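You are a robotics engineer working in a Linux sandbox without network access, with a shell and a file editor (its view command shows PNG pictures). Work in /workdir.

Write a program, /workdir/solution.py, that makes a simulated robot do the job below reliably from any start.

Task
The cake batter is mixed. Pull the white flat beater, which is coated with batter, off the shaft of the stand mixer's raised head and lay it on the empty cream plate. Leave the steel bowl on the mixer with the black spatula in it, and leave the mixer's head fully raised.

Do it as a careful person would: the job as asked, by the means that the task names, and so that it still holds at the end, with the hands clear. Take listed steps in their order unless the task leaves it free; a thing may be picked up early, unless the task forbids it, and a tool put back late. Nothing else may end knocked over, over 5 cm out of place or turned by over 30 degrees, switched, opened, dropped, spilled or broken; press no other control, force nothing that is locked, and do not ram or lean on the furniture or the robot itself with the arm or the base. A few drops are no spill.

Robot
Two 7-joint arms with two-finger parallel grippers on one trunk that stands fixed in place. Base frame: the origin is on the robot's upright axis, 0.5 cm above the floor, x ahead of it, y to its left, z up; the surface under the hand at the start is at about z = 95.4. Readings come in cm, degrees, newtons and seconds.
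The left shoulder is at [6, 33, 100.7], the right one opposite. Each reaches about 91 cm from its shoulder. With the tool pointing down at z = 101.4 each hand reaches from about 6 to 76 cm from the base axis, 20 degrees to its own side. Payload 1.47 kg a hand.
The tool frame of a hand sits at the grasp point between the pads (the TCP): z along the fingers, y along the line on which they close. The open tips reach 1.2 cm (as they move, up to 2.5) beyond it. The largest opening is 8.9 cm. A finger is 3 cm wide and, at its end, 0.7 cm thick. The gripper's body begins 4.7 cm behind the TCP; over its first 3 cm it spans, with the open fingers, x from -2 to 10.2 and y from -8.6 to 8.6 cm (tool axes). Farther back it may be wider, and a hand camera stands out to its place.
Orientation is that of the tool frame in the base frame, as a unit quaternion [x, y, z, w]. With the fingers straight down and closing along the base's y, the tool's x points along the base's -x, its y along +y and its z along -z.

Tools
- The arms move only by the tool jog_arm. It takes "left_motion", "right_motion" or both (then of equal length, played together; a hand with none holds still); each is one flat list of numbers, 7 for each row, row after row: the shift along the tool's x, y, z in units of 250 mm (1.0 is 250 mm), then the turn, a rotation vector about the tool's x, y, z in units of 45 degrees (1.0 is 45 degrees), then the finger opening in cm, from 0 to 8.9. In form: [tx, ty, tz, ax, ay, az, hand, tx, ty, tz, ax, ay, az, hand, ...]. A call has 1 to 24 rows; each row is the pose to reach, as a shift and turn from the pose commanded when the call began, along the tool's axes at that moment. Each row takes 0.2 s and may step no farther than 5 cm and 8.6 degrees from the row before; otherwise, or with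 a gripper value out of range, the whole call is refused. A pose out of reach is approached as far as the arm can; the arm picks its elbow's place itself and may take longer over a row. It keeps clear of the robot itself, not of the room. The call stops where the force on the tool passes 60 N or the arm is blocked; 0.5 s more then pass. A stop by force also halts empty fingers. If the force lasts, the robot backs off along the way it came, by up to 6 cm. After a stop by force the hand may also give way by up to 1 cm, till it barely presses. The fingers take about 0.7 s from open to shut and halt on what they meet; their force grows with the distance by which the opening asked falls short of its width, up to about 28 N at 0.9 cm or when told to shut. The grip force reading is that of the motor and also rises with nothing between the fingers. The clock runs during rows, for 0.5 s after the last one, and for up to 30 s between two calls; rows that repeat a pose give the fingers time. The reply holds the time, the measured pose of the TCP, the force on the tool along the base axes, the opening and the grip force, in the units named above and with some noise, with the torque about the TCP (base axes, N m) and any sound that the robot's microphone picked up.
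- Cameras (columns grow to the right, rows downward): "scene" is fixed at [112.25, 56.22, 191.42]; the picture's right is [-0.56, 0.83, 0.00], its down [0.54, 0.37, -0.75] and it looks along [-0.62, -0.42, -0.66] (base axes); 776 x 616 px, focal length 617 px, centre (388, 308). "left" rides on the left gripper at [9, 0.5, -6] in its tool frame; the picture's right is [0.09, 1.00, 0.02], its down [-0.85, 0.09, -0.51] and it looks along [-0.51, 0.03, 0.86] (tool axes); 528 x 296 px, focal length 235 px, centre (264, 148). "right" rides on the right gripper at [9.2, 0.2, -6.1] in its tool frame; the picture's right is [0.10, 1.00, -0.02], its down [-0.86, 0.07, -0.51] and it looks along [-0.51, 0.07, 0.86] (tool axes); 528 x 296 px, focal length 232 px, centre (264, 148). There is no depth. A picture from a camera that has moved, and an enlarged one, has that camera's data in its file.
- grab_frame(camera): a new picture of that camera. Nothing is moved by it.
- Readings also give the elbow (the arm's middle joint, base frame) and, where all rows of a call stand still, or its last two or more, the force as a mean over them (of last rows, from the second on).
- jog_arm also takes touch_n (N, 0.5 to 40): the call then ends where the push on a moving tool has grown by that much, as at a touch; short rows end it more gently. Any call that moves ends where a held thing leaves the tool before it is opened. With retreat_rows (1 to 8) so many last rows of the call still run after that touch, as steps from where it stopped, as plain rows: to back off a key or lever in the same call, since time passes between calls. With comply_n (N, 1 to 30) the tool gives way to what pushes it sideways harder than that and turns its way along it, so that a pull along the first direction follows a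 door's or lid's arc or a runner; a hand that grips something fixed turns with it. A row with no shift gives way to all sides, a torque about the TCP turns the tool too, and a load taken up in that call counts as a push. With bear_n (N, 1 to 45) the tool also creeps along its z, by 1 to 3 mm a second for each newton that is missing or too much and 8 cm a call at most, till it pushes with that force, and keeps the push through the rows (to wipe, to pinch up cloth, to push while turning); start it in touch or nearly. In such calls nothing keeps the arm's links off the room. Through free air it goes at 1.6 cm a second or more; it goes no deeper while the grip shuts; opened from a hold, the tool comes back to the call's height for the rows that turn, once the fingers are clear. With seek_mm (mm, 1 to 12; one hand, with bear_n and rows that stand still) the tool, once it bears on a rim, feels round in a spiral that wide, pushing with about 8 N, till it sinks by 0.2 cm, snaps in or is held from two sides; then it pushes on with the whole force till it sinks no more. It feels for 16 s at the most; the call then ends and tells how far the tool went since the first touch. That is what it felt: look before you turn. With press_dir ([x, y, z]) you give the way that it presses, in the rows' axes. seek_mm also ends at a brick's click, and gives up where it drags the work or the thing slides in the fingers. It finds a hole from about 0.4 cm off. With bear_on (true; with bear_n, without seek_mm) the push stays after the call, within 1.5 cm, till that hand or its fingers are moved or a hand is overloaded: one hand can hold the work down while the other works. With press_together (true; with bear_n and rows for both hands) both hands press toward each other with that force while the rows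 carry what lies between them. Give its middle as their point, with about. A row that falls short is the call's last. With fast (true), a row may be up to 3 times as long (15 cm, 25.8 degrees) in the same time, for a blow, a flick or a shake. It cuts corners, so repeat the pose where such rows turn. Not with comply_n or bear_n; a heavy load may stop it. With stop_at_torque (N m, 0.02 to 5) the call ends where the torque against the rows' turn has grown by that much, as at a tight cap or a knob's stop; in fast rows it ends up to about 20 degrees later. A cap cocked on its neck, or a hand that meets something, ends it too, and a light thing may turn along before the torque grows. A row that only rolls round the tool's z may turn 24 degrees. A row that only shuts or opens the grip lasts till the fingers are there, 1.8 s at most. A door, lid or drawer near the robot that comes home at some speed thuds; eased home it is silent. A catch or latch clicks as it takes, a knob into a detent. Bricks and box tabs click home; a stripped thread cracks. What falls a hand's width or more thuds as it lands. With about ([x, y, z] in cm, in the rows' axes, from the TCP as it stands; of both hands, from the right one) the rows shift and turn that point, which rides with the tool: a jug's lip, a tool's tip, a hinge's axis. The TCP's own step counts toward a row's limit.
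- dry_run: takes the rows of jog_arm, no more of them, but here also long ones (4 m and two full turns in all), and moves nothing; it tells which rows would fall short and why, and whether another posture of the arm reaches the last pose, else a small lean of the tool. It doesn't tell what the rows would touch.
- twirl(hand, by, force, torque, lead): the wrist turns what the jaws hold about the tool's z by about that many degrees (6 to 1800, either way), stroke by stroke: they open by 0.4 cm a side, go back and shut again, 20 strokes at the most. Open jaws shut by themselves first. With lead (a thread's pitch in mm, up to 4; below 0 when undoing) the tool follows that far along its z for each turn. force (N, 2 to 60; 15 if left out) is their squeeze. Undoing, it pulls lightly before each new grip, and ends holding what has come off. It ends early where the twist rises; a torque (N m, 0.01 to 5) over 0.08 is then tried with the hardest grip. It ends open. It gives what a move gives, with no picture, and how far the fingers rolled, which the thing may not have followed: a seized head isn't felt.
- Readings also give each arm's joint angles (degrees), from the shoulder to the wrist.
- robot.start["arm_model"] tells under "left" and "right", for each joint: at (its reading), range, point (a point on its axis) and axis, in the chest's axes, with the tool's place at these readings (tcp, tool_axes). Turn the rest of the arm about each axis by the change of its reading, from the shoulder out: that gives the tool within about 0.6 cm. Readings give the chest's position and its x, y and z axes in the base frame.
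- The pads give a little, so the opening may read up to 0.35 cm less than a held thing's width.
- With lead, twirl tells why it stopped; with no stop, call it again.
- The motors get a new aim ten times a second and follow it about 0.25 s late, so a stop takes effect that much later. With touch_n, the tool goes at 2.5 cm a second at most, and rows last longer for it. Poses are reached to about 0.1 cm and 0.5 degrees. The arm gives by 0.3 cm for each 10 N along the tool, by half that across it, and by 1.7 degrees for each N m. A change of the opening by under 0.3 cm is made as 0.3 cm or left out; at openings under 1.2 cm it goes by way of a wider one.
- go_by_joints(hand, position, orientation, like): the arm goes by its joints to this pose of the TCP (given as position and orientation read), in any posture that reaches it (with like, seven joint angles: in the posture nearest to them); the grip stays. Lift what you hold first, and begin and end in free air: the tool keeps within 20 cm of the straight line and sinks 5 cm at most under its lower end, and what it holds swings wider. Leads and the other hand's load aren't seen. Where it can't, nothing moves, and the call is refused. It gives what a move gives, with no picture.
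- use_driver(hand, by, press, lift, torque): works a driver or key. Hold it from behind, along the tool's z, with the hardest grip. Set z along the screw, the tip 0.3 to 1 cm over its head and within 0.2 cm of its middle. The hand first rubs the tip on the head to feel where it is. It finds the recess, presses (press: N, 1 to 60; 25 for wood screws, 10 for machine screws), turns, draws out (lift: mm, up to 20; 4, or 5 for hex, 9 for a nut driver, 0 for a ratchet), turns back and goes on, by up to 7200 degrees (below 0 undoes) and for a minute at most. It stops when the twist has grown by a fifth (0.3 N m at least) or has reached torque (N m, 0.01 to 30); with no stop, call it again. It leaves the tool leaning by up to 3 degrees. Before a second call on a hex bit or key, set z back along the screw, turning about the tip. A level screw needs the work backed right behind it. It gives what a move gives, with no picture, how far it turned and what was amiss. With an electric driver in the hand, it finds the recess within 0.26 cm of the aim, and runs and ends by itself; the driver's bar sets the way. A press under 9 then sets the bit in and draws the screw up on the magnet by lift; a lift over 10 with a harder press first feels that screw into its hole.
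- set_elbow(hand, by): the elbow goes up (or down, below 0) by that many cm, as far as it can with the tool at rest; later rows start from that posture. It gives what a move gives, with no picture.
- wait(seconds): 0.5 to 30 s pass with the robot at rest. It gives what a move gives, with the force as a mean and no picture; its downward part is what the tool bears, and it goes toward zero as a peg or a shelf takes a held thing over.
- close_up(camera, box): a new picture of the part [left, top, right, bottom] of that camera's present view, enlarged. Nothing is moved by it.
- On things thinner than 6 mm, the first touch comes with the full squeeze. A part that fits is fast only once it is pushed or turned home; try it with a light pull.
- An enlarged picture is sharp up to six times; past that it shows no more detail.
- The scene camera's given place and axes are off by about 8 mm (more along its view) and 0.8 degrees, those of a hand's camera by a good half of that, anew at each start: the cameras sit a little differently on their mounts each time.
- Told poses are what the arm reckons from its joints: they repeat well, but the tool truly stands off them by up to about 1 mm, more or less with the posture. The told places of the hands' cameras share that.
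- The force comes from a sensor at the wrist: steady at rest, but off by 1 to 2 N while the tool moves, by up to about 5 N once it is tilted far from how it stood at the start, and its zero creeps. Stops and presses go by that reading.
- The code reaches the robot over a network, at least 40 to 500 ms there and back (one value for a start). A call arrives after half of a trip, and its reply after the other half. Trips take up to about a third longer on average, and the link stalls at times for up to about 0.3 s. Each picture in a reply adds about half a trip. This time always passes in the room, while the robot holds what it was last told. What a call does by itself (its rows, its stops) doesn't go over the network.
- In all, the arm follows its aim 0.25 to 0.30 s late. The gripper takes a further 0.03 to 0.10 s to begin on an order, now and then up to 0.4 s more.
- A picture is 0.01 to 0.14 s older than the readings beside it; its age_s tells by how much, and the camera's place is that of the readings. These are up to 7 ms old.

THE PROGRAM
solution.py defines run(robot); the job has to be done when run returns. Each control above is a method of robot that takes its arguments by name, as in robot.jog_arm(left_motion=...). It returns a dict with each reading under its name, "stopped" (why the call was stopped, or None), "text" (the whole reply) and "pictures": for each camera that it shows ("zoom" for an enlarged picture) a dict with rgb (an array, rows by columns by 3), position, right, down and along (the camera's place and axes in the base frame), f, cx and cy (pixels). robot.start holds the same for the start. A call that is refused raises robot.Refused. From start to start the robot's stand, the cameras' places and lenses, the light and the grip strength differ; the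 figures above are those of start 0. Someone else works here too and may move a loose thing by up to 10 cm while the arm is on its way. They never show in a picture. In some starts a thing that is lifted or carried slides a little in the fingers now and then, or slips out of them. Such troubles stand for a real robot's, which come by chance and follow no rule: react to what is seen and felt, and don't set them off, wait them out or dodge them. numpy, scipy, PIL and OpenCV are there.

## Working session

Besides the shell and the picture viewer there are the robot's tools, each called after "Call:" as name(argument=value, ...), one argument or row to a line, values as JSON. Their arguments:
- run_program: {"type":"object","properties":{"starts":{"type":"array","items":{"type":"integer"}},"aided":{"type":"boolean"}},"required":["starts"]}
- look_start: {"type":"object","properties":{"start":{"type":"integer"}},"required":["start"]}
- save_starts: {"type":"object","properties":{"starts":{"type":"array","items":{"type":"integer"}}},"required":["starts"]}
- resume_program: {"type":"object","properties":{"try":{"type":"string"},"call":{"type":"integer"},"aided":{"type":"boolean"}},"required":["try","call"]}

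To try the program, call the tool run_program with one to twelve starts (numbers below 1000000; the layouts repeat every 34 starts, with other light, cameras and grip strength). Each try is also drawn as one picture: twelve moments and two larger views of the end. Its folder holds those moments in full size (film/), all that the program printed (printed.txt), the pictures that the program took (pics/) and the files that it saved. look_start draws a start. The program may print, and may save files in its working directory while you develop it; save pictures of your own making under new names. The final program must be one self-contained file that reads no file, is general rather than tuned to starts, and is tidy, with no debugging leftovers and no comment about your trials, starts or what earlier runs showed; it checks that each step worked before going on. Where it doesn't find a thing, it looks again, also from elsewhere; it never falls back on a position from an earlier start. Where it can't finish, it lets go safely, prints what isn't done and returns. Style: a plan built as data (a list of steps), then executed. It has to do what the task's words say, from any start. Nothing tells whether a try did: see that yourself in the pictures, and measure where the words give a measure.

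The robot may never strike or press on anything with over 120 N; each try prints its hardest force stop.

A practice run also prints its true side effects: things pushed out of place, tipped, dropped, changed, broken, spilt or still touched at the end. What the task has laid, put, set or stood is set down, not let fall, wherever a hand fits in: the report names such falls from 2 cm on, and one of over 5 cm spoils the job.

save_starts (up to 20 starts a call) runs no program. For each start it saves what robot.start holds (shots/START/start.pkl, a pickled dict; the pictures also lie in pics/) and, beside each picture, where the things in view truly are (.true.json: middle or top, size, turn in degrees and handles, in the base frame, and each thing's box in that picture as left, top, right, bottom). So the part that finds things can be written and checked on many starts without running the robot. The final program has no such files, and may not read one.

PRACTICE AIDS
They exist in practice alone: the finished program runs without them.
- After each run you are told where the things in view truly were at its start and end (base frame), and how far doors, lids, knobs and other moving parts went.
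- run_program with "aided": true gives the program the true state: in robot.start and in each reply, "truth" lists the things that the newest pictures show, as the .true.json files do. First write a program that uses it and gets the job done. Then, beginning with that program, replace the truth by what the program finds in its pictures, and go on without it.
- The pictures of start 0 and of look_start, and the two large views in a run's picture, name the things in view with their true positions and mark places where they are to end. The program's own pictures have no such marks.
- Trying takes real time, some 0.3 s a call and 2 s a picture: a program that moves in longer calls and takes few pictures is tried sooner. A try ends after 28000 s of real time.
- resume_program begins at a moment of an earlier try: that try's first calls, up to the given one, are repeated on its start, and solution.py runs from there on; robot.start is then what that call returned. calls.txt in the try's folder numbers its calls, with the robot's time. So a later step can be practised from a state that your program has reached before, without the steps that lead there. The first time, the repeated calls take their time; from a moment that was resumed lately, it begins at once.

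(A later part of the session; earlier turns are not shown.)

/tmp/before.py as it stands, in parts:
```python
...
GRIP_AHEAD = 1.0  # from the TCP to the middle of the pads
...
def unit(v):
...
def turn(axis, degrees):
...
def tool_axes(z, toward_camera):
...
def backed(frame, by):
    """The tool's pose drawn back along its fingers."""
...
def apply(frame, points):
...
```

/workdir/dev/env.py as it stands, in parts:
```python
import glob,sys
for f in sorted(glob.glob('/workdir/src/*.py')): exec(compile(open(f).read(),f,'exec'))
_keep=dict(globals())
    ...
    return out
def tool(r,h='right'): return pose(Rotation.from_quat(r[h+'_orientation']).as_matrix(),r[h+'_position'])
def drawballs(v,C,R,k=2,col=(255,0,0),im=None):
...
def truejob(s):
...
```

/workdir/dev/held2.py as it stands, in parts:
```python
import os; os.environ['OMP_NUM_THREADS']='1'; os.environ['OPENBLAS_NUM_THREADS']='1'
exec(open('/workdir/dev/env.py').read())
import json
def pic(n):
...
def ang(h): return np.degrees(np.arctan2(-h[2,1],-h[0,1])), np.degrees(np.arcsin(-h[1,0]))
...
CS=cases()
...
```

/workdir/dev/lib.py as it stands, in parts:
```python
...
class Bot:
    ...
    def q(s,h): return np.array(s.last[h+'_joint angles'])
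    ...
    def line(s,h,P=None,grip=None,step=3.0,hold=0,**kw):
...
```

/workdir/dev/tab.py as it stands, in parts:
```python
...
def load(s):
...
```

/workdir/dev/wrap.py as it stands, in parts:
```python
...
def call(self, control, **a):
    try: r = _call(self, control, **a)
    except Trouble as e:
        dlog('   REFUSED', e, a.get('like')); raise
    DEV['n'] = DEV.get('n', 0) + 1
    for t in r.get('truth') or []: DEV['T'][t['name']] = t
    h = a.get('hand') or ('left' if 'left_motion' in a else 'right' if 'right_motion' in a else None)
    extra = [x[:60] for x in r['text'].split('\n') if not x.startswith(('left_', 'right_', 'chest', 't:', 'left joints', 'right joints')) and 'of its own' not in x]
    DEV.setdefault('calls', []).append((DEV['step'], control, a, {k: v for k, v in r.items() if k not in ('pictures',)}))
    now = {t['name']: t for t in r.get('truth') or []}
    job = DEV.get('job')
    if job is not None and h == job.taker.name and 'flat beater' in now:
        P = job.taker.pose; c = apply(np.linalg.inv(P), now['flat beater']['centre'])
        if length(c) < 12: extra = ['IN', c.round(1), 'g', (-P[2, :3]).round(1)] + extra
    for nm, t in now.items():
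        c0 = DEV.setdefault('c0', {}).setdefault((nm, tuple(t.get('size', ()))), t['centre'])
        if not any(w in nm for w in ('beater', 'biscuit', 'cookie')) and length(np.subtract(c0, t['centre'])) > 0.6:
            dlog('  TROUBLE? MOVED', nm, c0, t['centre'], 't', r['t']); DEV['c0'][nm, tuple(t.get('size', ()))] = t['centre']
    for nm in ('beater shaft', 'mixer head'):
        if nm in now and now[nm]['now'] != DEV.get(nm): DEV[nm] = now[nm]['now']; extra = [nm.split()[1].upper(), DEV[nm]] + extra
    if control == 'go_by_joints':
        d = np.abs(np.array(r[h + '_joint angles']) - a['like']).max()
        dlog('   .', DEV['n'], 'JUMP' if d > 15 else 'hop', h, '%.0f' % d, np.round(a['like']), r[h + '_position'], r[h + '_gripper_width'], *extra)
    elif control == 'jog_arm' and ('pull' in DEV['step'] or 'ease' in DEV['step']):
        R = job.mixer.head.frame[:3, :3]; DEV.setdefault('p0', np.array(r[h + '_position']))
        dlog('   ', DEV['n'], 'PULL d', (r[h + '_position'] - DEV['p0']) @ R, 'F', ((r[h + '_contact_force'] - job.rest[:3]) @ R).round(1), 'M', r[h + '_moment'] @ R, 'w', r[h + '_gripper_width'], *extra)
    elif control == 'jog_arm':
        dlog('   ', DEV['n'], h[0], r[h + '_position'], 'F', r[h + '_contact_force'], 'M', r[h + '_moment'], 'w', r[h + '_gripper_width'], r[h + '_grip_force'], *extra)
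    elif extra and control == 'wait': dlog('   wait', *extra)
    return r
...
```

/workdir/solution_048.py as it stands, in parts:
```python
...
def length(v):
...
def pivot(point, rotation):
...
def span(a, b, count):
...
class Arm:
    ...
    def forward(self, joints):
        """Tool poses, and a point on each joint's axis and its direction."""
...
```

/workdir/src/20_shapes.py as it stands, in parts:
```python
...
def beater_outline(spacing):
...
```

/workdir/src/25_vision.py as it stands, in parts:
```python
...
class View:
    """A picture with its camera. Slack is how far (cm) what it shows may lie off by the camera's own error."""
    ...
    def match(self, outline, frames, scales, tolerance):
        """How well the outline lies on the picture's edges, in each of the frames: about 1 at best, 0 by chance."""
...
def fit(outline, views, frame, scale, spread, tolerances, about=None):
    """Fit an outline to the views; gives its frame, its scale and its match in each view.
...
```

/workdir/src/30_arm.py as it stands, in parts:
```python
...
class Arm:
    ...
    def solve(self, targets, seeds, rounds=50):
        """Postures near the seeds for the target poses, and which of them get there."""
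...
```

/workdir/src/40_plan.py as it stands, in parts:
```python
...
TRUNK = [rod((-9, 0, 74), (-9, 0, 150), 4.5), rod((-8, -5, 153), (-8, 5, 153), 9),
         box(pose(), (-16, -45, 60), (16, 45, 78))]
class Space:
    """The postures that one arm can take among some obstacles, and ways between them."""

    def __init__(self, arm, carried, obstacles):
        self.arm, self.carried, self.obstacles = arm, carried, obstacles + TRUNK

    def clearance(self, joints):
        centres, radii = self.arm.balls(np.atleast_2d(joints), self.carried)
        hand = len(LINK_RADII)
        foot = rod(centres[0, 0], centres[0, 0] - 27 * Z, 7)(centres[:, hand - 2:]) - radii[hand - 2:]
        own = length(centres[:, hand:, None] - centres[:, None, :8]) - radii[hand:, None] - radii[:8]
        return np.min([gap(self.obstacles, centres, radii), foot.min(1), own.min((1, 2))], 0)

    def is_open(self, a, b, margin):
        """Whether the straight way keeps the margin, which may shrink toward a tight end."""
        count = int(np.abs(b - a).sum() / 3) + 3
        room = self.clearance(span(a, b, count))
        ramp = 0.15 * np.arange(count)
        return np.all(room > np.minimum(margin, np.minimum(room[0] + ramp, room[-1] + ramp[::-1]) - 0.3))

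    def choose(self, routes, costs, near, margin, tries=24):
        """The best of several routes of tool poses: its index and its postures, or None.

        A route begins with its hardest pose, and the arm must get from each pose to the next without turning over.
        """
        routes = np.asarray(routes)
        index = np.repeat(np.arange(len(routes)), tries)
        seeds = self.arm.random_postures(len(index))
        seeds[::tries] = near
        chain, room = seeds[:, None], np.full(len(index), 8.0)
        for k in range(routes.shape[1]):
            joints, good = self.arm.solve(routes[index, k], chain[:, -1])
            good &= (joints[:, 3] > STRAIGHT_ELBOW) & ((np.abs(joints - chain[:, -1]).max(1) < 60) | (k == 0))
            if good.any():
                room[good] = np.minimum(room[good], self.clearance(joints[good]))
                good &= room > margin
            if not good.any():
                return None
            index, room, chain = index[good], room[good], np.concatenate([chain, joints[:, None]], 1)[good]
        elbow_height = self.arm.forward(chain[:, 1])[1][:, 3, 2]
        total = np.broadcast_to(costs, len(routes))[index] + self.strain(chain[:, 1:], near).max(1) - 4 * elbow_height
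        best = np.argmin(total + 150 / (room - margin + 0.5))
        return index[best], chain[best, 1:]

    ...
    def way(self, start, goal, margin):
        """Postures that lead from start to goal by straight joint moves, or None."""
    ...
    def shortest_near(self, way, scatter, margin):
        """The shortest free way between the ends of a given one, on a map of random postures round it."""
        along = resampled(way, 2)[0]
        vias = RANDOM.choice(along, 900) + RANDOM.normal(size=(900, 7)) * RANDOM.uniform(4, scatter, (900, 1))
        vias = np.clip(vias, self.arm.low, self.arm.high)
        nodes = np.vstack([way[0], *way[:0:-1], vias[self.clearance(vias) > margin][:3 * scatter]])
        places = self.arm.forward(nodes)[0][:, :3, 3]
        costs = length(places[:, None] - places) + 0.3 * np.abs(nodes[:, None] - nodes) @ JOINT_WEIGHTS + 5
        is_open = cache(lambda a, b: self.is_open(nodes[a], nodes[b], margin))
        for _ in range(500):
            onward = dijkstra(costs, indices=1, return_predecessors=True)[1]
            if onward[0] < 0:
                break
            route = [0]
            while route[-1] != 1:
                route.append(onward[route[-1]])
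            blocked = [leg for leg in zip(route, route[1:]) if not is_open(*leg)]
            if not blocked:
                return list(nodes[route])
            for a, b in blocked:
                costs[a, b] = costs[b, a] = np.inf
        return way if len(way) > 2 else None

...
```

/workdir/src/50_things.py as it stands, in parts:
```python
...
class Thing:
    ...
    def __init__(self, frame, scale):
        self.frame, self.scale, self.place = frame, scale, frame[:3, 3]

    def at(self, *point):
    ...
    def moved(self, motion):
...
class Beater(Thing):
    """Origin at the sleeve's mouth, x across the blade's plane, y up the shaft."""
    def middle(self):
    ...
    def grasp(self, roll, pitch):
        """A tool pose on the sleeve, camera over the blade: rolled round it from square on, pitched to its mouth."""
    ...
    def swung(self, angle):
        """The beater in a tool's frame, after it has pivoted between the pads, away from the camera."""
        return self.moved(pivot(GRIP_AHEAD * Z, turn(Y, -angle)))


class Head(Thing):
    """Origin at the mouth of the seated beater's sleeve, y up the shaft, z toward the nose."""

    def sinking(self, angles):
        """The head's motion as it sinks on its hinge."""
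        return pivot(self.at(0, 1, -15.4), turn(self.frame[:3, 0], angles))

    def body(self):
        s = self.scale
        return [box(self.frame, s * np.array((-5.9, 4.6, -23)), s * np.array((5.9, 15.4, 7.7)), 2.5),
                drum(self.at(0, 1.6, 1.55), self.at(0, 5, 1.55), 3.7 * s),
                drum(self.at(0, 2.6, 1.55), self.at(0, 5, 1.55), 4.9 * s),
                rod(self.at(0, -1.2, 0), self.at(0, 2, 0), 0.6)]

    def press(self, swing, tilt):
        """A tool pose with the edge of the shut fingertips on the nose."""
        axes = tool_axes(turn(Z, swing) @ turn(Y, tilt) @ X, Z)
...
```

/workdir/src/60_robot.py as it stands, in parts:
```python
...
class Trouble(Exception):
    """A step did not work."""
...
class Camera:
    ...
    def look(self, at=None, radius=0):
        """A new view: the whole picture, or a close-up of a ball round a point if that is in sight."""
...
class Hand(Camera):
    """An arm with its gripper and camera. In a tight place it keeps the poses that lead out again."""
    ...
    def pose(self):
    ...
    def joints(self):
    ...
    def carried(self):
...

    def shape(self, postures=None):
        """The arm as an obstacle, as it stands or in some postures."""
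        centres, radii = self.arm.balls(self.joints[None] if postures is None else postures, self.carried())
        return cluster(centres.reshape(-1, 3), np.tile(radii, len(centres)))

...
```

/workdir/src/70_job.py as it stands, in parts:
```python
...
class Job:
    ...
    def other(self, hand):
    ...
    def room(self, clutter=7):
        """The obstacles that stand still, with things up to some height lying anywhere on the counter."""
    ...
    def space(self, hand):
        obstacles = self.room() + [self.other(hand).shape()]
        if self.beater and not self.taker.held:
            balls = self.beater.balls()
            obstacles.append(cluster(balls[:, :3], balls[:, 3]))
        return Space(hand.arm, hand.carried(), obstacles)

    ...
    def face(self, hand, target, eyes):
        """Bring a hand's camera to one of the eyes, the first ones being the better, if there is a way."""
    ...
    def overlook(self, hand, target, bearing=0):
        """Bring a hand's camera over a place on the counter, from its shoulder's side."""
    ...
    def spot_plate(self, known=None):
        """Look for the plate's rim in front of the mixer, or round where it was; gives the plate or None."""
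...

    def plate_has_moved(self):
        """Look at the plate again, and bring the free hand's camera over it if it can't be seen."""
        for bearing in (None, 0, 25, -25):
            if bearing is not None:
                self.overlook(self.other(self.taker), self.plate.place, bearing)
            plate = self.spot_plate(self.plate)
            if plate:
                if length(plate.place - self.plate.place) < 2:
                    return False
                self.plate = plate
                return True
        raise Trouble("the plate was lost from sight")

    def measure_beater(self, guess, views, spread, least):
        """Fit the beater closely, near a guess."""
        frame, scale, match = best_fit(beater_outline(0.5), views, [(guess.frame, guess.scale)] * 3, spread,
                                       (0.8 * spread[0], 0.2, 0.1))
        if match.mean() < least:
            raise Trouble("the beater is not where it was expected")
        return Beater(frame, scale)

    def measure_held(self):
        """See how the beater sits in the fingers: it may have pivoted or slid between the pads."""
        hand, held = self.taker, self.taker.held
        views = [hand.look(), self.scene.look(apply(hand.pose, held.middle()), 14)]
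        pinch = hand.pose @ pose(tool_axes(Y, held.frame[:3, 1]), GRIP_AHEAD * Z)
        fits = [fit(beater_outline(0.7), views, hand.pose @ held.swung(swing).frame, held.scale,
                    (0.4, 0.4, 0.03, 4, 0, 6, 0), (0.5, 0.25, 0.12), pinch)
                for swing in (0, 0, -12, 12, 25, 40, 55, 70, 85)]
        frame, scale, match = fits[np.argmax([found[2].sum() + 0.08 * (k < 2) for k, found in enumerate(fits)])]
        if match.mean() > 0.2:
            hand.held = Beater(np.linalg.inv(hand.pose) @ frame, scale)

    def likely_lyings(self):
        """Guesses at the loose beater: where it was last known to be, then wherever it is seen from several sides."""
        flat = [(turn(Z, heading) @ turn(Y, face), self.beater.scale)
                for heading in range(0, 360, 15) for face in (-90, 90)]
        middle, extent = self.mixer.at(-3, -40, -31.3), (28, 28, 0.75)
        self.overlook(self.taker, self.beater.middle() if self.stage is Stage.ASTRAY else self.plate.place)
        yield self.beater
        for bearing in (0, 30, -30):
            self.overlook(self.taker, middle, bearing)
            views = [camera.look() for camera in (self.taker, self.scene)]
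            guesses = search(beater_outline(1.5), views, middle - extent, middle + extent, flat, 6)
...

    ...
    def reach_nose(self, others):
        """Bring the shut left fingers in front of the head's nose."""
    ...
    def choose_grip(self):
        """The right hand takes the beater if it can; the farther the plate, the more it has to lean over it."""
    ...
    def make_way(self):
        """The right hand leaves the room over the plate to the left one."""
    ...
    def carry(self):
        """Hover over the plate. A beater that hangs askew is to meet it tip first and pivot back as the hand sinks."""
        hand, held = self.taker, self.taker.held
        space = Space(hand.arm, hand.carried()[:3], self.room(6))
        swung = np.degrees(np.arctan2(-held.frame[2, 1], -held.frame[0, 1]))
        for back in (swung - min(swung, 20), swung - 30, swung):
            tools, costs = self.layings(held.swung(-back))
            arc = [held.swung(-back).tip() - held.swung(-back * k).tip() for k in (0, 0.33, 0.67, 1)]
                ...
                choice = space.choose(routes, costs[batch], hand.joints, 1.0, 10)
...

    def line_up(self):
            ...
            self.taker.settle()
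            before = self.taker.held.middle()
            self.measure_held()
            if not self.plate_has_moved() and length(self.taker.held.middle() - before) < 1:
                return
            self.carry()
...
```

View /tmp/h3.png

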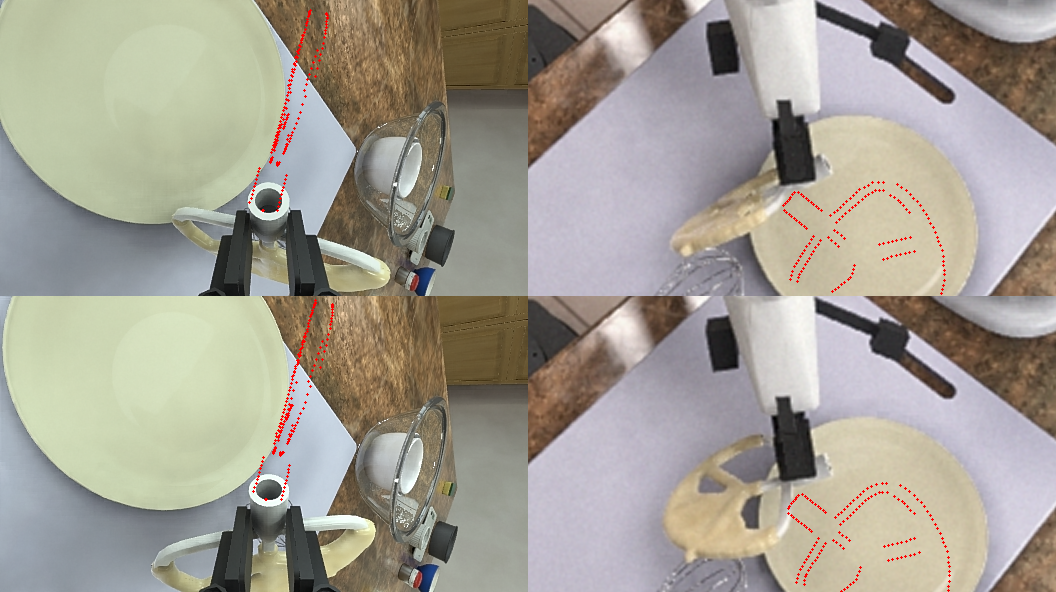

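```bash
cd /workdir && cat > dev/held4.py <<'EOF'
__name__='x'; exec(open('/workdir/dev/held2.py').read()); __name__='__main__'
import time
def slips(held):
    swing,roll,along,across=np.transpose(list(product(range(-30,190,4),range(-50,51,10),(0.2,1.2,2.2),(-0.7,0,0.7))))
    axes=turn(Y,-swing)@np.array([[0,-1,0],[0,0,-1],[1,0,0]])
    return pose(axes@turn(Y,roll),GRIP_AHEAD*Z+along[:,None]*axes[:,:,1]+across[:,None]*axes[:,:,0])
def work(k):
    name,views,P,held=CS[k]; t=time.process_time()
    S=P@slips(held); sc=sum(v.match(beater_outline(1.2),S,held.scale,0.4) for v in views)
    sc=sc.reshape(11,-1); idx=sc.argmax(1)+np.arange(11)*sc.shape[1]; idx=idx[np.argsort(-sc.max(1))]
    G=[P@held.frame]*2+list(S[idx])
    F=[fit(beater_outline(0.7),views,g,held.scale,(0.3,0.3,0.03,4,0,3,0),(0.3,0.12),pose(tool_axes(P[:3,1],g[:3,1]),apply(P,GRIP_AHEAD*Z))) for g in G]
    A=np.array([ang(np.linalg.inv(P)@f[0]) for f in F]); S=np.array([f[2].sum() for f in F]); b=S.argmax()
    far=np.abs(A[:,0]-A[b,0])>20; w=np.flatnonzero(far)[S[far].argmax()]
    gp=lambda f:apply(np.linalg.inv(f[0])@P,GRIP_AHEAD*Z).round(1)
    return name,np.round(ang(held.frame)),A[b].round(),F[b][2],A[w].round(),F[w][2],b,gp(F[b]),gp(F[w]),'%.1f'%(time.process_time()-t)
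CS[1][1].append(View(pic('124_right'),0.6)); CS[2][1].append(View(pic('144_right'),0.6))
from multiprocessing import Pool
R=Pool().map(work,range(len(CS)))
for r in R[:3]+sorted(R[3:],key=lambda r:r[3].sum()-r[5].sum())[:12]: print(*r)
print()
for r in R[3:]:
    if abs(r[1][0]-r[2][0])>8: print(*r)
print('wrong',np.percentile([r[5].sum() for r in R],[10,50,90,100]),'right',np.percentile([r[3].sum() for r in R],[0,5,10,50]))
print(np.percentile([r[7] for r in R],[0,5,50,95,100],axis=0))
EOF
time python dev/held4.py
```

```text
fail096_left [19. 29.] [19. 28.] [0.56 0.59] [121.  13.] [0.26 0.31] 1 [-0.4 -0.   0.4] [ 2.6 -0.7 -0.5] 1.5
fail120_left [19. 29.] [156.  15.] [0.17 0.36 0.6 ] [109. -43.] [0.15 0.02 0.52] 6 [ 1.3 -1.7 -0.4] [-0.5 -1.5 -0.6] 2.3
fail133_left [19. 29.] [169. -10.] [0.18 0.54 0.57] [120.   3.] [0.16 0.21 0.4 ] 2 [ 1.9 -2.4  0.3] [-0.7 -2.2 -0.1] 2.4
040_start219line [-4. 44.] [-4. 43.] [0.38 0.46] [139. -39.] [0.47 0.24] 0 [-0.1 -1.7  0.3] [ 1.3 -4.9  1.3] 1.6
040_start220line [-12.  27.] [-12.  16.] [0.38 0.32] [133. -18.] [0.5  0.06] 3 [ 0.  -1.1  0. ] [ 1.2 -3.6  0.3] 1.6
040_start220line [-7. 30.] [-11.  16.] [0.38 0.33] [134. -13.] [0.48 0.06] 2 [ 0.  -1.1  0. ] [ 1.7 -1.6  0.7] 1.6
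040_start220line [-12.  16.] [-11.  16.] [0.4  0.25] [133. -15.] [0.44 0.04] 3 [ 0.  -1.1  0. ] [ 1.3 -1.6  0.3] 1.5
039_start208line [-6. 30.] [-6. 29.] [0.43 0.33] [134. -24.] [0.53 0.06] 3 [-0.  -1.5  0. ] [ 1.2 -2.4  0.5] 1.5
039_start214line [-6. 31.] [-5. 30.] [0.34 0.46] [ 95. -31.] [0.22 0.39] 0 [-0.  -1.6  0.1] [ 0.5 -2.2  0.5] 1.5
039_start204line [-5. 23.] [-1. 16.] [0.38 0.49] [135. -12.] [0.42 0.26] 2 [-0.  -1.5  0. ] [ 1.8 -5.8  0.5] 1.6
041_start273line [-6. 24.] [-5. 23.] [0.46 0.3 ] [135. -19.] [0.51 0.04] 4 [ 0.  -1.6  0.1] [ 1.6 -0.8  0.7] 1.5
041_start287line [-5. 44.] [-4. 43.] [0.42 0.47] [141. -37.] [0.52 0.12] 2 [-0.2 -1.7  0.4] [ 1.8 -5.   1.4] 1.5
041_start275line [-6. 24.] [18. 18.] [0.52 0.22] [124. -15.] [0.31 0.17] 4 [-0.1 -1.6  0.1] [ 1.2 -3.5  0.6] 1.4
040_start222see  [-6. 24.] [-7. 22.] [0.49 0.64] [133. -19.] [0.57 0.29] 2 [-0.1 -1.7  0.1] [ 1.4 -4.5  0.3] 1.5
039_start213line [ 0. 28.] [-0. 29.] [0.47 0.34] [138. -23.] [0.46 0.06] 0 [-0.1 -1.4  0.2] [ 1.5 -2.2  0.9] 1.6

039_start205line [-6. 24.] [ 5. 18.] [0.42 0.39] [36.  5.] [0.23 0.27] 5 [ 0.1 -1.5  0.1] [ 1.2 -1.9 -0.1] 1.6
039_start207line [-6. 24.] [27. 11.] [0.54 0.22] [120. -58.] [0.3  0.13] 2 [-0.  -1.4 -0. ] [ 1.1 -2.9  1.2] 1.6
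039_start210line [-5. 30.] [ 6. 25.] [0.48 0.62] [117.   2.] [0.2  0.33] 2 [ 0.3 -1.1 -0. ] [ 1.8 -2.1 -0.2] 1.5
039_start212line [-5. 41.] [24. 46.] [0.51 0.57] [144. -63.] [0.3  0.15] 2 [ 0.2 -1.2 -0. ] [ 0.4 -0.4  1. ] 1.5
040_start222line [-7. 22.] [26. 15.] [0.59 0.53] [113. -54.] [0.32 0.17] 3 [-0.1 -1.4 -0. ] [ 0.3 -0.   0.7] 1.4
040_start240see  [13. 18.] [23. 16.] [0.55 0.71] [-16. -47.] [0.21 0.33] 3 [-0.5 -0.4  0.2] [-1.1 -3.4 -1.1] 1.5
041_start275line [-6. 24.] [18. 18.] [0.52 0.22] [124. -15.] [0.31 0.17] 4 [-0.1 -1.6  0.1] [ 1.2 -3.5  0.6] 1.4
041_start285line [-5. 30.] [ 8. 23.] [0.42 0.6 ] [131. -17.] [0.41 0.12] 2 [ 0.3 -1.   0.1] [ 1.7 -0.6  0.7] 1.4
041_start285line [ 8. 23.] [48. 12.] [0.65 0.67] [164.  83.] [0.33 0.14] 3 [ 0.7 -1.2 -0. ] [-0.3  0.8  0.8] 1.5
041_start288line [-6. 31.] [12. 34.] [0.47 0.4 ] [132. -21.] [ 0.44 -0.  ] 4 [-0.  -1.5  0.1] [1.7 0.8 0.8] 1.5
041_start290line [-7. 30.] [60. 45.] [0.69 0.46] [109.  63.] [0.34 0.3 ] 3 [-0.2 -1.1  0.2] [ 1.3 -2.2 -1.8] 1.5
wrong [0.44 0.55 0.68 0.86] right [0.65 0.75 0.8  1.06]
[[-0.7  -2.4  -0.4 ]
 [-0.5  -1.7   0.  ]
 [ 0.   -1.4   0.1 ]
 [ 0.3  -0.1   0.31]
 [ 1.9   0.1   0.5 ]]
real	1m19.220s
user	2m28.445s
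sys	0m2.059s
```

```bash
cd /workdir && python - <<'EOF'
s=open('dev/held4.py').read()
s=s.replace("(-0.7,0,0.7)","(-0.5,0.3,1.1)")
s=s.replace("def work(k):","def facing(v,F): return np.minimum(1,3*np.abs(np.sum(F[...,:3,0]*unit(v.frame[:3,3]-apply(F,-7*Y)),-1)))\ndef work(k):")
s=s.replace("sc=sum(v.match(","sc=sum(facing(v,S)*v.match(")
s=s.replace("    A=np.array([ang","    F=[(f[0],f[1],f[2]*[facing(v,f[0]) for v in views]) for f in F]\n    A=np.array([ang")
s+="print(np.bincount([r[6] for r in R])); print([r for r in sorted(R,key=lambda r:r[3].sum())[:0]]); [print(*r) for r in sorted(R,key=lambda r:r[3].sum())[:6]]\n"
open('dev/held4.py','w').write(s)
EOF
time python dev/held4.py | awk 'NR<=11 || NR>26'
```

```text
fail096_left [19. 29.] [19. 28.] [0.56 0.59] [-20. -35.] [0.22 0.19] 4 [-0.4 -0.   0.3] [ 0.5 -1.7  0.5] 1.6
fail120_left [19. 29.] [156.  15.] [0.12 0.19 0.61] [109. -43.] [0.14 0.03 0.52] 6 [ 1.3 -1.7 -0.3] [-0.6 -1.5 -0.6] 2.3
fail133_left [19. 29.] [169.  -9.] [0.21 0.53 0.57] [132.  -7.] [0.1  0.16 0.44] 2 [ 1.9 -2.3  0.3] [-0.3 -2.2 -0.2] 2.5
039_start208line [-6. 30.] [-6. 29.] [0.43 0.33] [ 84. -33.] [0.21 0.32] 2 [ 0.  -1.5  0. ] [-0.5 -1.5 -0.2] 1.4
040_start220line [-12.  16.] [-11.  16.] [0.4  0.25] [ 80. -16.] [0.2 0.2] 2 [ 0.  -1.1  0. ] [-0.4 -1.5 -0.1] 1.5
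040_start220line [-12.  27.] [-12.  16.] [0.38 0.32] [ 88. -28.] [0.23 0.2 ] 3 [ 0.  -1.1 -0. ] [ 1.4 -3.5  1. ] 1.6
039_start213line [ 0. 28.] [-0. 29.] [0.47 0.34] [ 90. -32.] [0.23 0.27] 0 [-0.1 -1.4  0.2] [-0.6 -0.9  0.1] 1.4
041_start275line [-6. 24.] [18. 18.] [0.52 0.22] [-13.  35.] [0.26 0.17] 3 [-0.1 -1.6  0.1] [-0.  -2.6  0. ] 1.5
039_start205line [-6. 24.] [ 5. 18.] [0.42 0.39] [36.  6.] [0.23 0.27] 3 [ 0.1 -1.5  0.1] [ 1.1 -1.9 -0.1] 1.6
039_start207line [-6. 24.] [27. 11.] [0.54 0.22] [78. -7.] [0.3  0.13] 2 [-0.  -1.4 -0.1] [ 0.9 -1.2  0.4] 1.5
040_start220line [-7. 30.] [-11.  16.] [0.39 0.33] [27. 26.] [0.18 0.17] 3 [ 0.1 -1.1  0. ] [-1.7 -2.6  0.9] 1.6
041_start290line [-7. 30.] [60. 45.] [0.7  0.18] [-167.  -62.] [0.13 0.23] 2 [-0.2 -1.1  0.2] [ 0.3 -1.8  0.7] 1.6
wrong [0.31 0.39 0.5  0.74] right [0.65 0.75 0.8  1.05]
[[-0.7  -2.3  -0.3 ]
 [-0.51 -1.7  -0.1 ]
 [ 0.   -1.4   0.1 ]
 [ 0.31 -0.1   0.3 ]
 [ 1.9   0.1   0.5 ]]
[ 9  4 40 19 25  0  2]
[]
040_start220line [-12.  16.] [-11.  16.] [0.4  0.25] [ 80. -16.] [0.2 0.2] 2 [ 0.  -1.1  0. ] [-0.4 -1.5 -0.1] 1.5
040_start220line [-12.  27.] [-12.  16.] [0.38 0.32] [ 88. -28.] [0.23 0.2 ] 3 [ 0.  -1.1 -0. ] [ 1.4 -3.5  1. ] 1.6
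040_start220line [-7. 30.] [-11.  16.] [0.39 0.33] [27. 26.] [0.18 0.17] 3 [ 0.1 -1.1  0. ] [-1.7 -2.6  0.9] 1.6
041_start275line [-6. 24.] [18. 18.] [0.52 0.22] [-13.  35.] [0.26 0.17] 3 [-0.1 -1.6  0.1] [-0.  -2.6  0. ] 1.5
047_start716see  [13. 30.] [16. 28.] [0.46 0.29] [-20. -14.] [0.2  0.12] 3 [-0.6 -0.1  0.4] [-1.7 -2.5 -0.5] 1.6
041_start273line [-6. 24.] [-6. 24.] [0.46 0.29] [ 99. -33.] [0.22 0.17] 4 [-0.  -1.7  0.1] [ 1.  -2.8  0.7] 1.5
real	1m19.594s
user	2m30.076s
sys	0m2.186s
```

```bash
cd /workdir && cat src/*.py | cmp - solution_048.py && echo "src = build 048" && cp -r src src_048 && python - <<'EOF'
def sub(f, a, b):
    p='src/'+f; s=open(p).read(); assert s.count(a)==1,(f,a,s.count(a)); open(p,'w').write(s.replace(a,b))
def between(f,a,b,new):
    p='src/'+f; s=open(p).read(); i=s.index(a); j=s.index(b,i); open(p,'w').write(s[:i]+new+s[j:])

sub('40_plan.py','''    """The postures that one arm can take among some obstacles, and ways between them."""

    def __init__(self, arm, carried, obstacles):
        self.arm, self.carried, self.obstacles = arm, carried, obstacles + TRUNK
''','''    """The postures that one arm can take among some obstacles, and ways between them.

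    Load is the direction (tool axes) in which a held thing stands out; it could topple if that pointed up.
    """

    def __init__(self, arm, carried, obstacles, load=(0, 0, 0)):
        self.arm, self.carried, self.obstacles, self.load = arm, carried, obstacles + TRUNK, load

    def upturn(self, joints):
        rise = self.arm.forward(joints.reshape(-1, 7))[0][:, 2, :3] @ self.load
        return np.maximum(rise, 0).reshape(joints.shape[:-1])
''')
sub('40_plan.py','''        best = np.argmin(total + 150''','''        total += 600 * self.upturn(span(near, chain[:, -1], 8)).max(0)
        best = np.argmin(total + 150''')
sub('40_plan.py','''        nodes = np.vstack([way[0], *way[:0:-1], vias[self.clearance(vias) > margin][:3 * scatter]])''',
'''        vias = vias[(self.clearance(vias) > margin) & (self.upturn(vias) < 0.2)]
        nodes = np.vstack([way[0], *way[:0:-1], vias[:3 * scatter]])''')

sub('50_things.py','''        return self.moved(pivot(GRIP_AHEAD * Z, turn(Y, -angle)))
''','''        return self.moved(pivot(GRIP_AHEAD * Z, turn(Y, -angle)))


def holds():
    """Frames that the beater can take in a tool's frame with its sleeve between the pads, in the order of its swing."""
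    swing, roll, along, across = np.transpose(
        list(product(range(-30, 190, 4), range(-50, 51, 10), (0.2, 1.2, 2.2), (-0.5, 0.3, 1.1))))
    axes = turn(Y, -swing) @ np.c_[Z, -X, -Y]
    return pose(axes @ turn(Y, roll), GRIP_AHEAD * Z + along[:, None] * axes[..., 1] + across[:, None] * axes[..., 0])


def blade_evidence(views, frames, scale, tolerance):
    """How well the views together show the beater in each of the frames. Seen edge on, it would match any line."""
    total = 0
    for view in views:
        facing = np.sum(frames[:, :3, 0] * unit(view.frame[:3, 3] - Beater(frames, scale).middle()), 1)
        total += np.minimum(3 * np.abs(facing), 1) * view.match(beater_outline(1), frames, scale, tolerance)
    return total
''')
sub('50_things.py','frame, scale, frame[:3, 3]','frame, scale, frame[..., :3, 3]')

sub('60_robot.py','''    def shape(self, postures=None):''','''    def load(self):
        return unit(self.held.middle() - GRIP_AHEAD * Z) if self.held else np.zeros(3)

    def shape(self, postures=None):''')

sub('70_job.py','return Space(hand.arm, hand.carried(), obstacles)','return Space(hand.arm, hand.carried(), obstacles, hand.load())')
sub('70_job.py','Space(hand.arm, hand.carried()[:3], self.room(6))','Space(hand.arm, hand.carried()[:3], self.room(6), hand.load())')
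between('70_job.py','    def plate_has_moved','    def measure_beater','''    def look_round(self, what, spot):
        """Spot a thing near the plate, bringing the free hand's camera over it from several sides if need be."""
        for bearing in (None, 0, 25, -25):
            if bearing is not None:
                self.overlook(self.other(self.taker), self.plate.place, bearing)
            thing = spot()
            if thing:
                return thing
        raise Trouble(f"{what} was lost from sight")

    def plate_has_moved(self):
        plate = self.look_round("the plate", lambda: self.spot_plate(self.plate))
        has_moved = length(plate.place - self.plate.place) > 2
        if has_moved:
            self.plate = plate
        return has_moved

''')
between('70_job.py','    def measure_held','    def likely_lyings','''    def spot_held(self):
        """See how the beater sits in the fingers, where it may have pivoted, rolled or slid; gives it or None."""
        hand, scale = self.taker, self.taker.held.scale
        pads = apply(hand.pose, GRIP_AHEAD * Z)
        views = [hand.look(), self.other(hand).look(), self.scene.look(pads, 16)]
        sectors = np.split(hand.pose @ holds(), 11)
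        guesses = [frames[blade_evidence(views, frames, scale, 0.4).argmax()] for frames in sectors]
        frames = np.array([fit(beater_outline(0.7), views, guess, scale, (0.3, 0.3, 0.03, 4, 0, 3, 0), (0.3, 0.12),
                               pose(tool_axes(hand.pose[:3, 1], guess[:3, 1]), pads))[0]
                           for guess in guesses + [hand.pose @ hand.held.frame]])
        evidence = blade_evidence(views, frames, scale, 0.2)
        return Beater(np.linalg.inv(hand.pose) @ frames[evidence.argmax()], scale) if evidence.max() > 0.55 else None

    def measure_held(self):
        self.taker.held = self.spot_held() or self.taker.held

    def beater_has_shifted(self):
        before = self.taker.held.middle()
        self.taker.held = self.look_round("the beater", self.spot_held)
        return length(self.taker.held.middle() - before) > 1

''')
sub('70_job.py','''            before = self.taker.held.middle()
            self.measure_held()
            if not self.plate_has_moved() and length(self.taker.held.middle() - before) < 1:
''','''            if not any([self.beater_has_shifted(), self.plate_has_moved()]):
''')
EOF
```

```text
src = build 048
```

```bash
cd /workdir && python - <<'EOF'
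def sub(f, a, b):
    p='src/'+f; s=open(p).read(); assert s.count(a)==1,(f,a,s.count(a)); open(p,'w').write(s.replace(a,b))
sub('70_job.py','''        swung = np.degrees(np.arctan2(-held.frame[2, 1], -held.frame[0, 1]))
        for back in (swung - min(swung, 20), swung - 30, swung):
''','''        swung = 90 + np.degrees(np.arctan2(held.frame[0, 1], -held.frame[2, 1]))
        aims = (min(swung, 20), 30, 0) if swung < 105 else (max(swung, 160), 170, 180)
        for back in swung - np.array(aims):
''')
EOF
cat > dev/carry.py <<'EOF'
import os,sys,time; os.environ['OMP_NUM_THREADS']='1'; os.environ['OPENBLAS_NUM_THREADS']='1'
exec(open('/workdir/dev/env.py').read().replace('/workdir/src/','/workdir/'+sys.argv[1]+'/'))
def put(h,q):
    T=h.arm.forward(q[None])[0][0]; R=h.link.readings
    R[h.name+'_joint angles']=q; R[h.name+'_position']=T[:3,3]; R[h.name+'_orientation']=Rotation.from_matrix(T[:3,:3]).as_quat()
LOG=[]
def hop(self,q):
    put(self,q)
    if self.held: LOG.append(self.pose[2,:3]@unit(self.held.middle()-Z))
    return True
Hand.hop=hop; Hand.act=lambda *a,**k:{'stopped':None}
def work(s):
    j,T=truejob(s); out=[s]
    try:
        for hand,y in ((j.right,-18),(j.left,24)): j.face(hand,(62,15,118),[(x,y,134+up) for x in (24,28,20) for up in (0,5)])
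        j.overlook(j.right,j.mixer.at(3,-44,-31)); j.choose_grip(); h=j.taker; out.append(h.name[0])
        if h is j.right:
            over=j.reach_nose(j.right.shape(j.grip_postures[:5])); put(j.left,j.left.arm.solve(backed(over,14),j.left.joints[None])[0][0])
        put(h,j.grip_postures[-1]); h.held=j.beater.moved(np.linalg.inv(j.beater.grasp(*j.grip))); j.link.readings[h.name+'_gripper_width']=2
        if h is j.left: h.held=h.held.swung(5); j.make_way()
        h0=h.held; s0=np.degrees(np.arctan2(-h0.frame[2,1],-h0.frame[0,1])); q=None
        for sw in [s0]+[int(a) for a in sys.argv[2:]]:
            h.held=h0.swung(sw-s0); LOG.clear(); t=time.process_time()
            if q is not None: put(h,q)
            try:
                j.carry(); out.append('| %3.0f up %4.1f hops %2d cpu %4.1f j%s'%(sw,max(LOG),len(LOG),time.process_time()-t,h.joints[3:].round().astype(int) if q is None else ''))
            except Trouble as e: out.append('| %3.0f FAIL %s'%(sw,e))
            if q is None: q=h.joints
    except Trouble as e: out.append('FAIL '+str(e))
    return out
from multiprocessing import Pool
S=list(range(33))+[36,70,104,138,206,3470,3433]
for o in Pool().map(work,S): print(*o)
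EOF
python dev/carry.py src_048 > /tmp/c_old.txt 2>&1; python dev/carry.py src > /tmp/c_new.txt 2>&1; paste /tmp/c_old.txt /tmp/c_new.txt | cut -c1-150
```

```text
0 r |  -6 up -0.1 hops  5 cpu  2.0 j[ 71  14  64 -87]	0 r |  -6 up -0.1 hops  5 cpu  2.0 j[ 71  14  64 -87]
1 r |  -6 up -0.1 hops  6 cpu  1.9 j[ 69 -12  56 -94]	1 r |  -6 up -0.1 hops  6 cpu  1.9 j[ 69 -12  56 -94]
2 l |  18 up  0.0 hops  5 cpu  1.5 j[50 11 44 46]	2 l |  18 up  0.0 hops  5 cpu  1.6 j[50 11 44 46]
3 r |  -6 up -0.1 hops  5 cpu  1.6 j[  69   22   63 -105]	3 r |  -6 up -0.1 hops  5 cpu  1.6 j[  69   22   63 -105]
4 r |  -6 up -0.1 hops  6 cpu  5.6 j[116 -34  48 -37]	4 r |  -6 up -0.1 hops  8 cpu  3.7 j[116 -34  48 -37]
5 r |  -0 up -0.1 hops  6 cpu  1.8 j[120 -34  45 -31]	5 r |  -0 up -0.1 hops  6 cpu  2.0 j[120 -34  45 -31]
6 r |  -6 up -0.1 hops  6 cpu  7.0 j[108 -22  38 -63]	6 r |  -6 up -0.1 hops  6 cpu  6.9 j[108 -22  38 -63]
7 r |  -6 up -0.1 hops  5 cpu  1.9 j[ 68  -6  54 -94]	7 r |  -6 up -0.1 hops  5 cpu  2.0 j[ 68  -6  54 -94]
8 r |   0 up -0.1 hops  8 cpu  4.0 j[120 -30  41 -44]	8 r |   0 up -0.1 hops  7 cpu  3.7 j[120 -30  41 -44]
9 r |   0 up -0.1 hops  6 cpu  1.9 j[105 -15  44 -42]	9 r |   0 up -0.1 hops  6 cpu  2.1 j[105 -15  44 -42]
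10 r |  -6 up -0.1 hops  5 cpu  1.6 j[ 55  -8  58 -90]	10 r |  -6 up -0.1 hops  6 cpu  1.9 j[ 55 -10  58 -89]
11 r |  -6 up  0.4 hops  8 cpu  3.2 j[125 -58  48 -24]	11 r |  -0 up -0.1 hops  7 cpu  1.9 j[121 -38  51 -25]
12 r |  -6 up -0.1 hops  5 cpu  1.8 j[  73   -1   57 -109]	12 r |  -6 up -0.1 hops  5 cpu  2.7 j[ 75 -23  61 -83]
13 r |  -6 up -0.1 hops  6 cpu  5.3 j[111 -33  52 -37]	13 r |  -6 up -0.1 hops  6 cpu  1.9 j[111 -33  52 -37]
14 r |   0 up -0.1 hops  7 cpu  2.7 j[129 -39  41 -37]	14 r |  -6 up -0.1 hops  5 cpu  2.4 j[131 -50  43 -25]
15 r |  -6 up  1.0 hops 10 cpu  1.1 j[ 53  -9  46 -79]	15 r |  -6 up  0.9 hops 10 cpu  2.0 j[  69   66   37 -113]
16 r |  -6 up -0.1 hops  8 cpu  3.2 j[ 98 -18  41 -63]	16 r |  -6 up -0.1 hops  8 cpu  3.3 j[ 98 -18  41 -63]
17 r |  -0 up -0.1 hops  6 cpu  4.7 j[120 -32  41 -39]	17 r |  -0 up -0.1 hops  5 cpu  4.5 j[120 -32  41 -39]
18 r |  -6 up -0.1 hops  6 cpu  1.8 j[ 75  -5  50 -95]	18 r |  -6 up -0.1 hops  6 cpu  1.9 j[ 75  -5  50 -95]
19 r |   0 up -0.1 hops  5 cpu  6.8 j[122 -32  38 -45]	19 r |   0 up -0.1 hops  5 cpu  6.6 j[122 -32  38 -45]
20 r |  -6 up -0.1 hops  6 cpu  7.4 j[128 -52  48 -20]	20 r |  -6 up -0.1 hops  6 cpu  3.2 j[128 -51  47 -20]
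21 r | -12 up -0.1 hops  6 cpu  2.0 j[  62    7   53 -106]	21 r | -12 up -0.1 hops  7 cpu  2.2 j[ 62 -20  55 -93]
22 r |  -0 up -0.1 hops  5 cpu  2.9 j[122 -35  46 -26]	22 r |  -0 up -0.1 hops  7 cpu  5.9 j[122 -36  47 -25]
23 r |  -0 up -0.1 hops  6 cpu  5.1 j[118 -30  42 -39]	23 r |  -0 up -0.1 hops  6 cpu  3.9 j[118 -31  42 -38]
24 r |  -6 up -0.1 hops  5 cpu  6.5 j[117 -35  47 -40]	24 r |  -6 up -0.1 hops 16 cpu  4.7 j[117 -35  47 -40]
25 r |  -6 up -0.1 hops  6 cpu  1.7 j[ 77  -2  51 -83]	25 r |  -6 up -0.1 hops  6 cpu  1.6 j[ 77  -2  51 -83]
26 r |   0 up -0.1 hops  6 cpu  6.2 j[118 -32  44 -33]	26 r |   0 up -0.1 hops  6 cpu  5.5 j[118 -32  44 -33]
27 r |  -0 up -0.1 hops  6 cpu  3.5 j[109 -22  38 -52]	27 r |  -0 up -0.1 hops  6 cpu  3.7 j[109 -22  38 -52]
28 r |  -6 up -0.1 hops  6 cpu  2.5 j[117 -30  38 -53]	28 r |  -6 up -0.1 hops  8 cpu  2.7 j[117 -30  38 -53]
29 r |  -6 up  1.0 hops 12 cpu  2.7 j[ 58  38  66 -80]	29 r |  -6 up  0.9 hops 10 cpu  2.0 j[ 58  38  66 -80]
30 r |   0 up -0.1 hops  7 cpu  8.8 j[111 -25  44 -34]	30 r |   0 up -0.1 hops  7 cpu  8.8 j[112 -19  43 -38]
31 r |  -6 up -0.1 hops  5 cpu  1.8 j[ 93  -2  43 -93]	31 r |  -6 up -0.1 hops  6 cpu  2.3 j[ 92 -24  50 -64]
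32 r |  -0 up -0.1 hops  6 cpu  3.3 j[113 -34  54 -18]	32 r |  -0 up -0.1 hops  5 cpu  2.4 j[118 -31  42 -35]
36 l |  18 up  0.7 hops  7 cpu  3.1 j[41 27 53 43]	36 l |  18 up  0.0 hops  7 cpu  2.3 j[44 -5 45 71]
70 l |  18 up  0.0 hops  6 cpu  2.2 j[44 -3 45 70]	70 l |  18 up  0.7 hops 10 cpu  4.6 j[47 58 55 31]
104 l |  18 up  0.9 hops 15 cpu  1.9 j[47 26 48 41]	104 l |  18 up  0.5 hops  8 cpu  6.9 j[ 40 103  75  33]
138 l |  18 up  0.6 hops  7 cpu  2.6 j[ 43 -20  47  77]	138 l |  18 up  0.0 hops  6 cpu  2.2 j[50 17 45 43]
206 l |  18 up  0.6 hops  8 cpu  3.3 j[43  0 46 71]	206 l |  18 up  0.8 hops  8 cpu  4.4 j[39 19 50 64]
3470 l |  18 up  0.8 hops  9 cpu  2.2 j[46  9 43 67]	3470 l |  18 up  0.6 hops  9 cpu  0.9 j[38  8 54 49]
3433 l |  18 up  0.6 hops  6 cpu  1.4 j[51 36 49 65]	3433 l |  18 up  0.6 hops  7 cpu  3.0 j[53 47 54 42]
```

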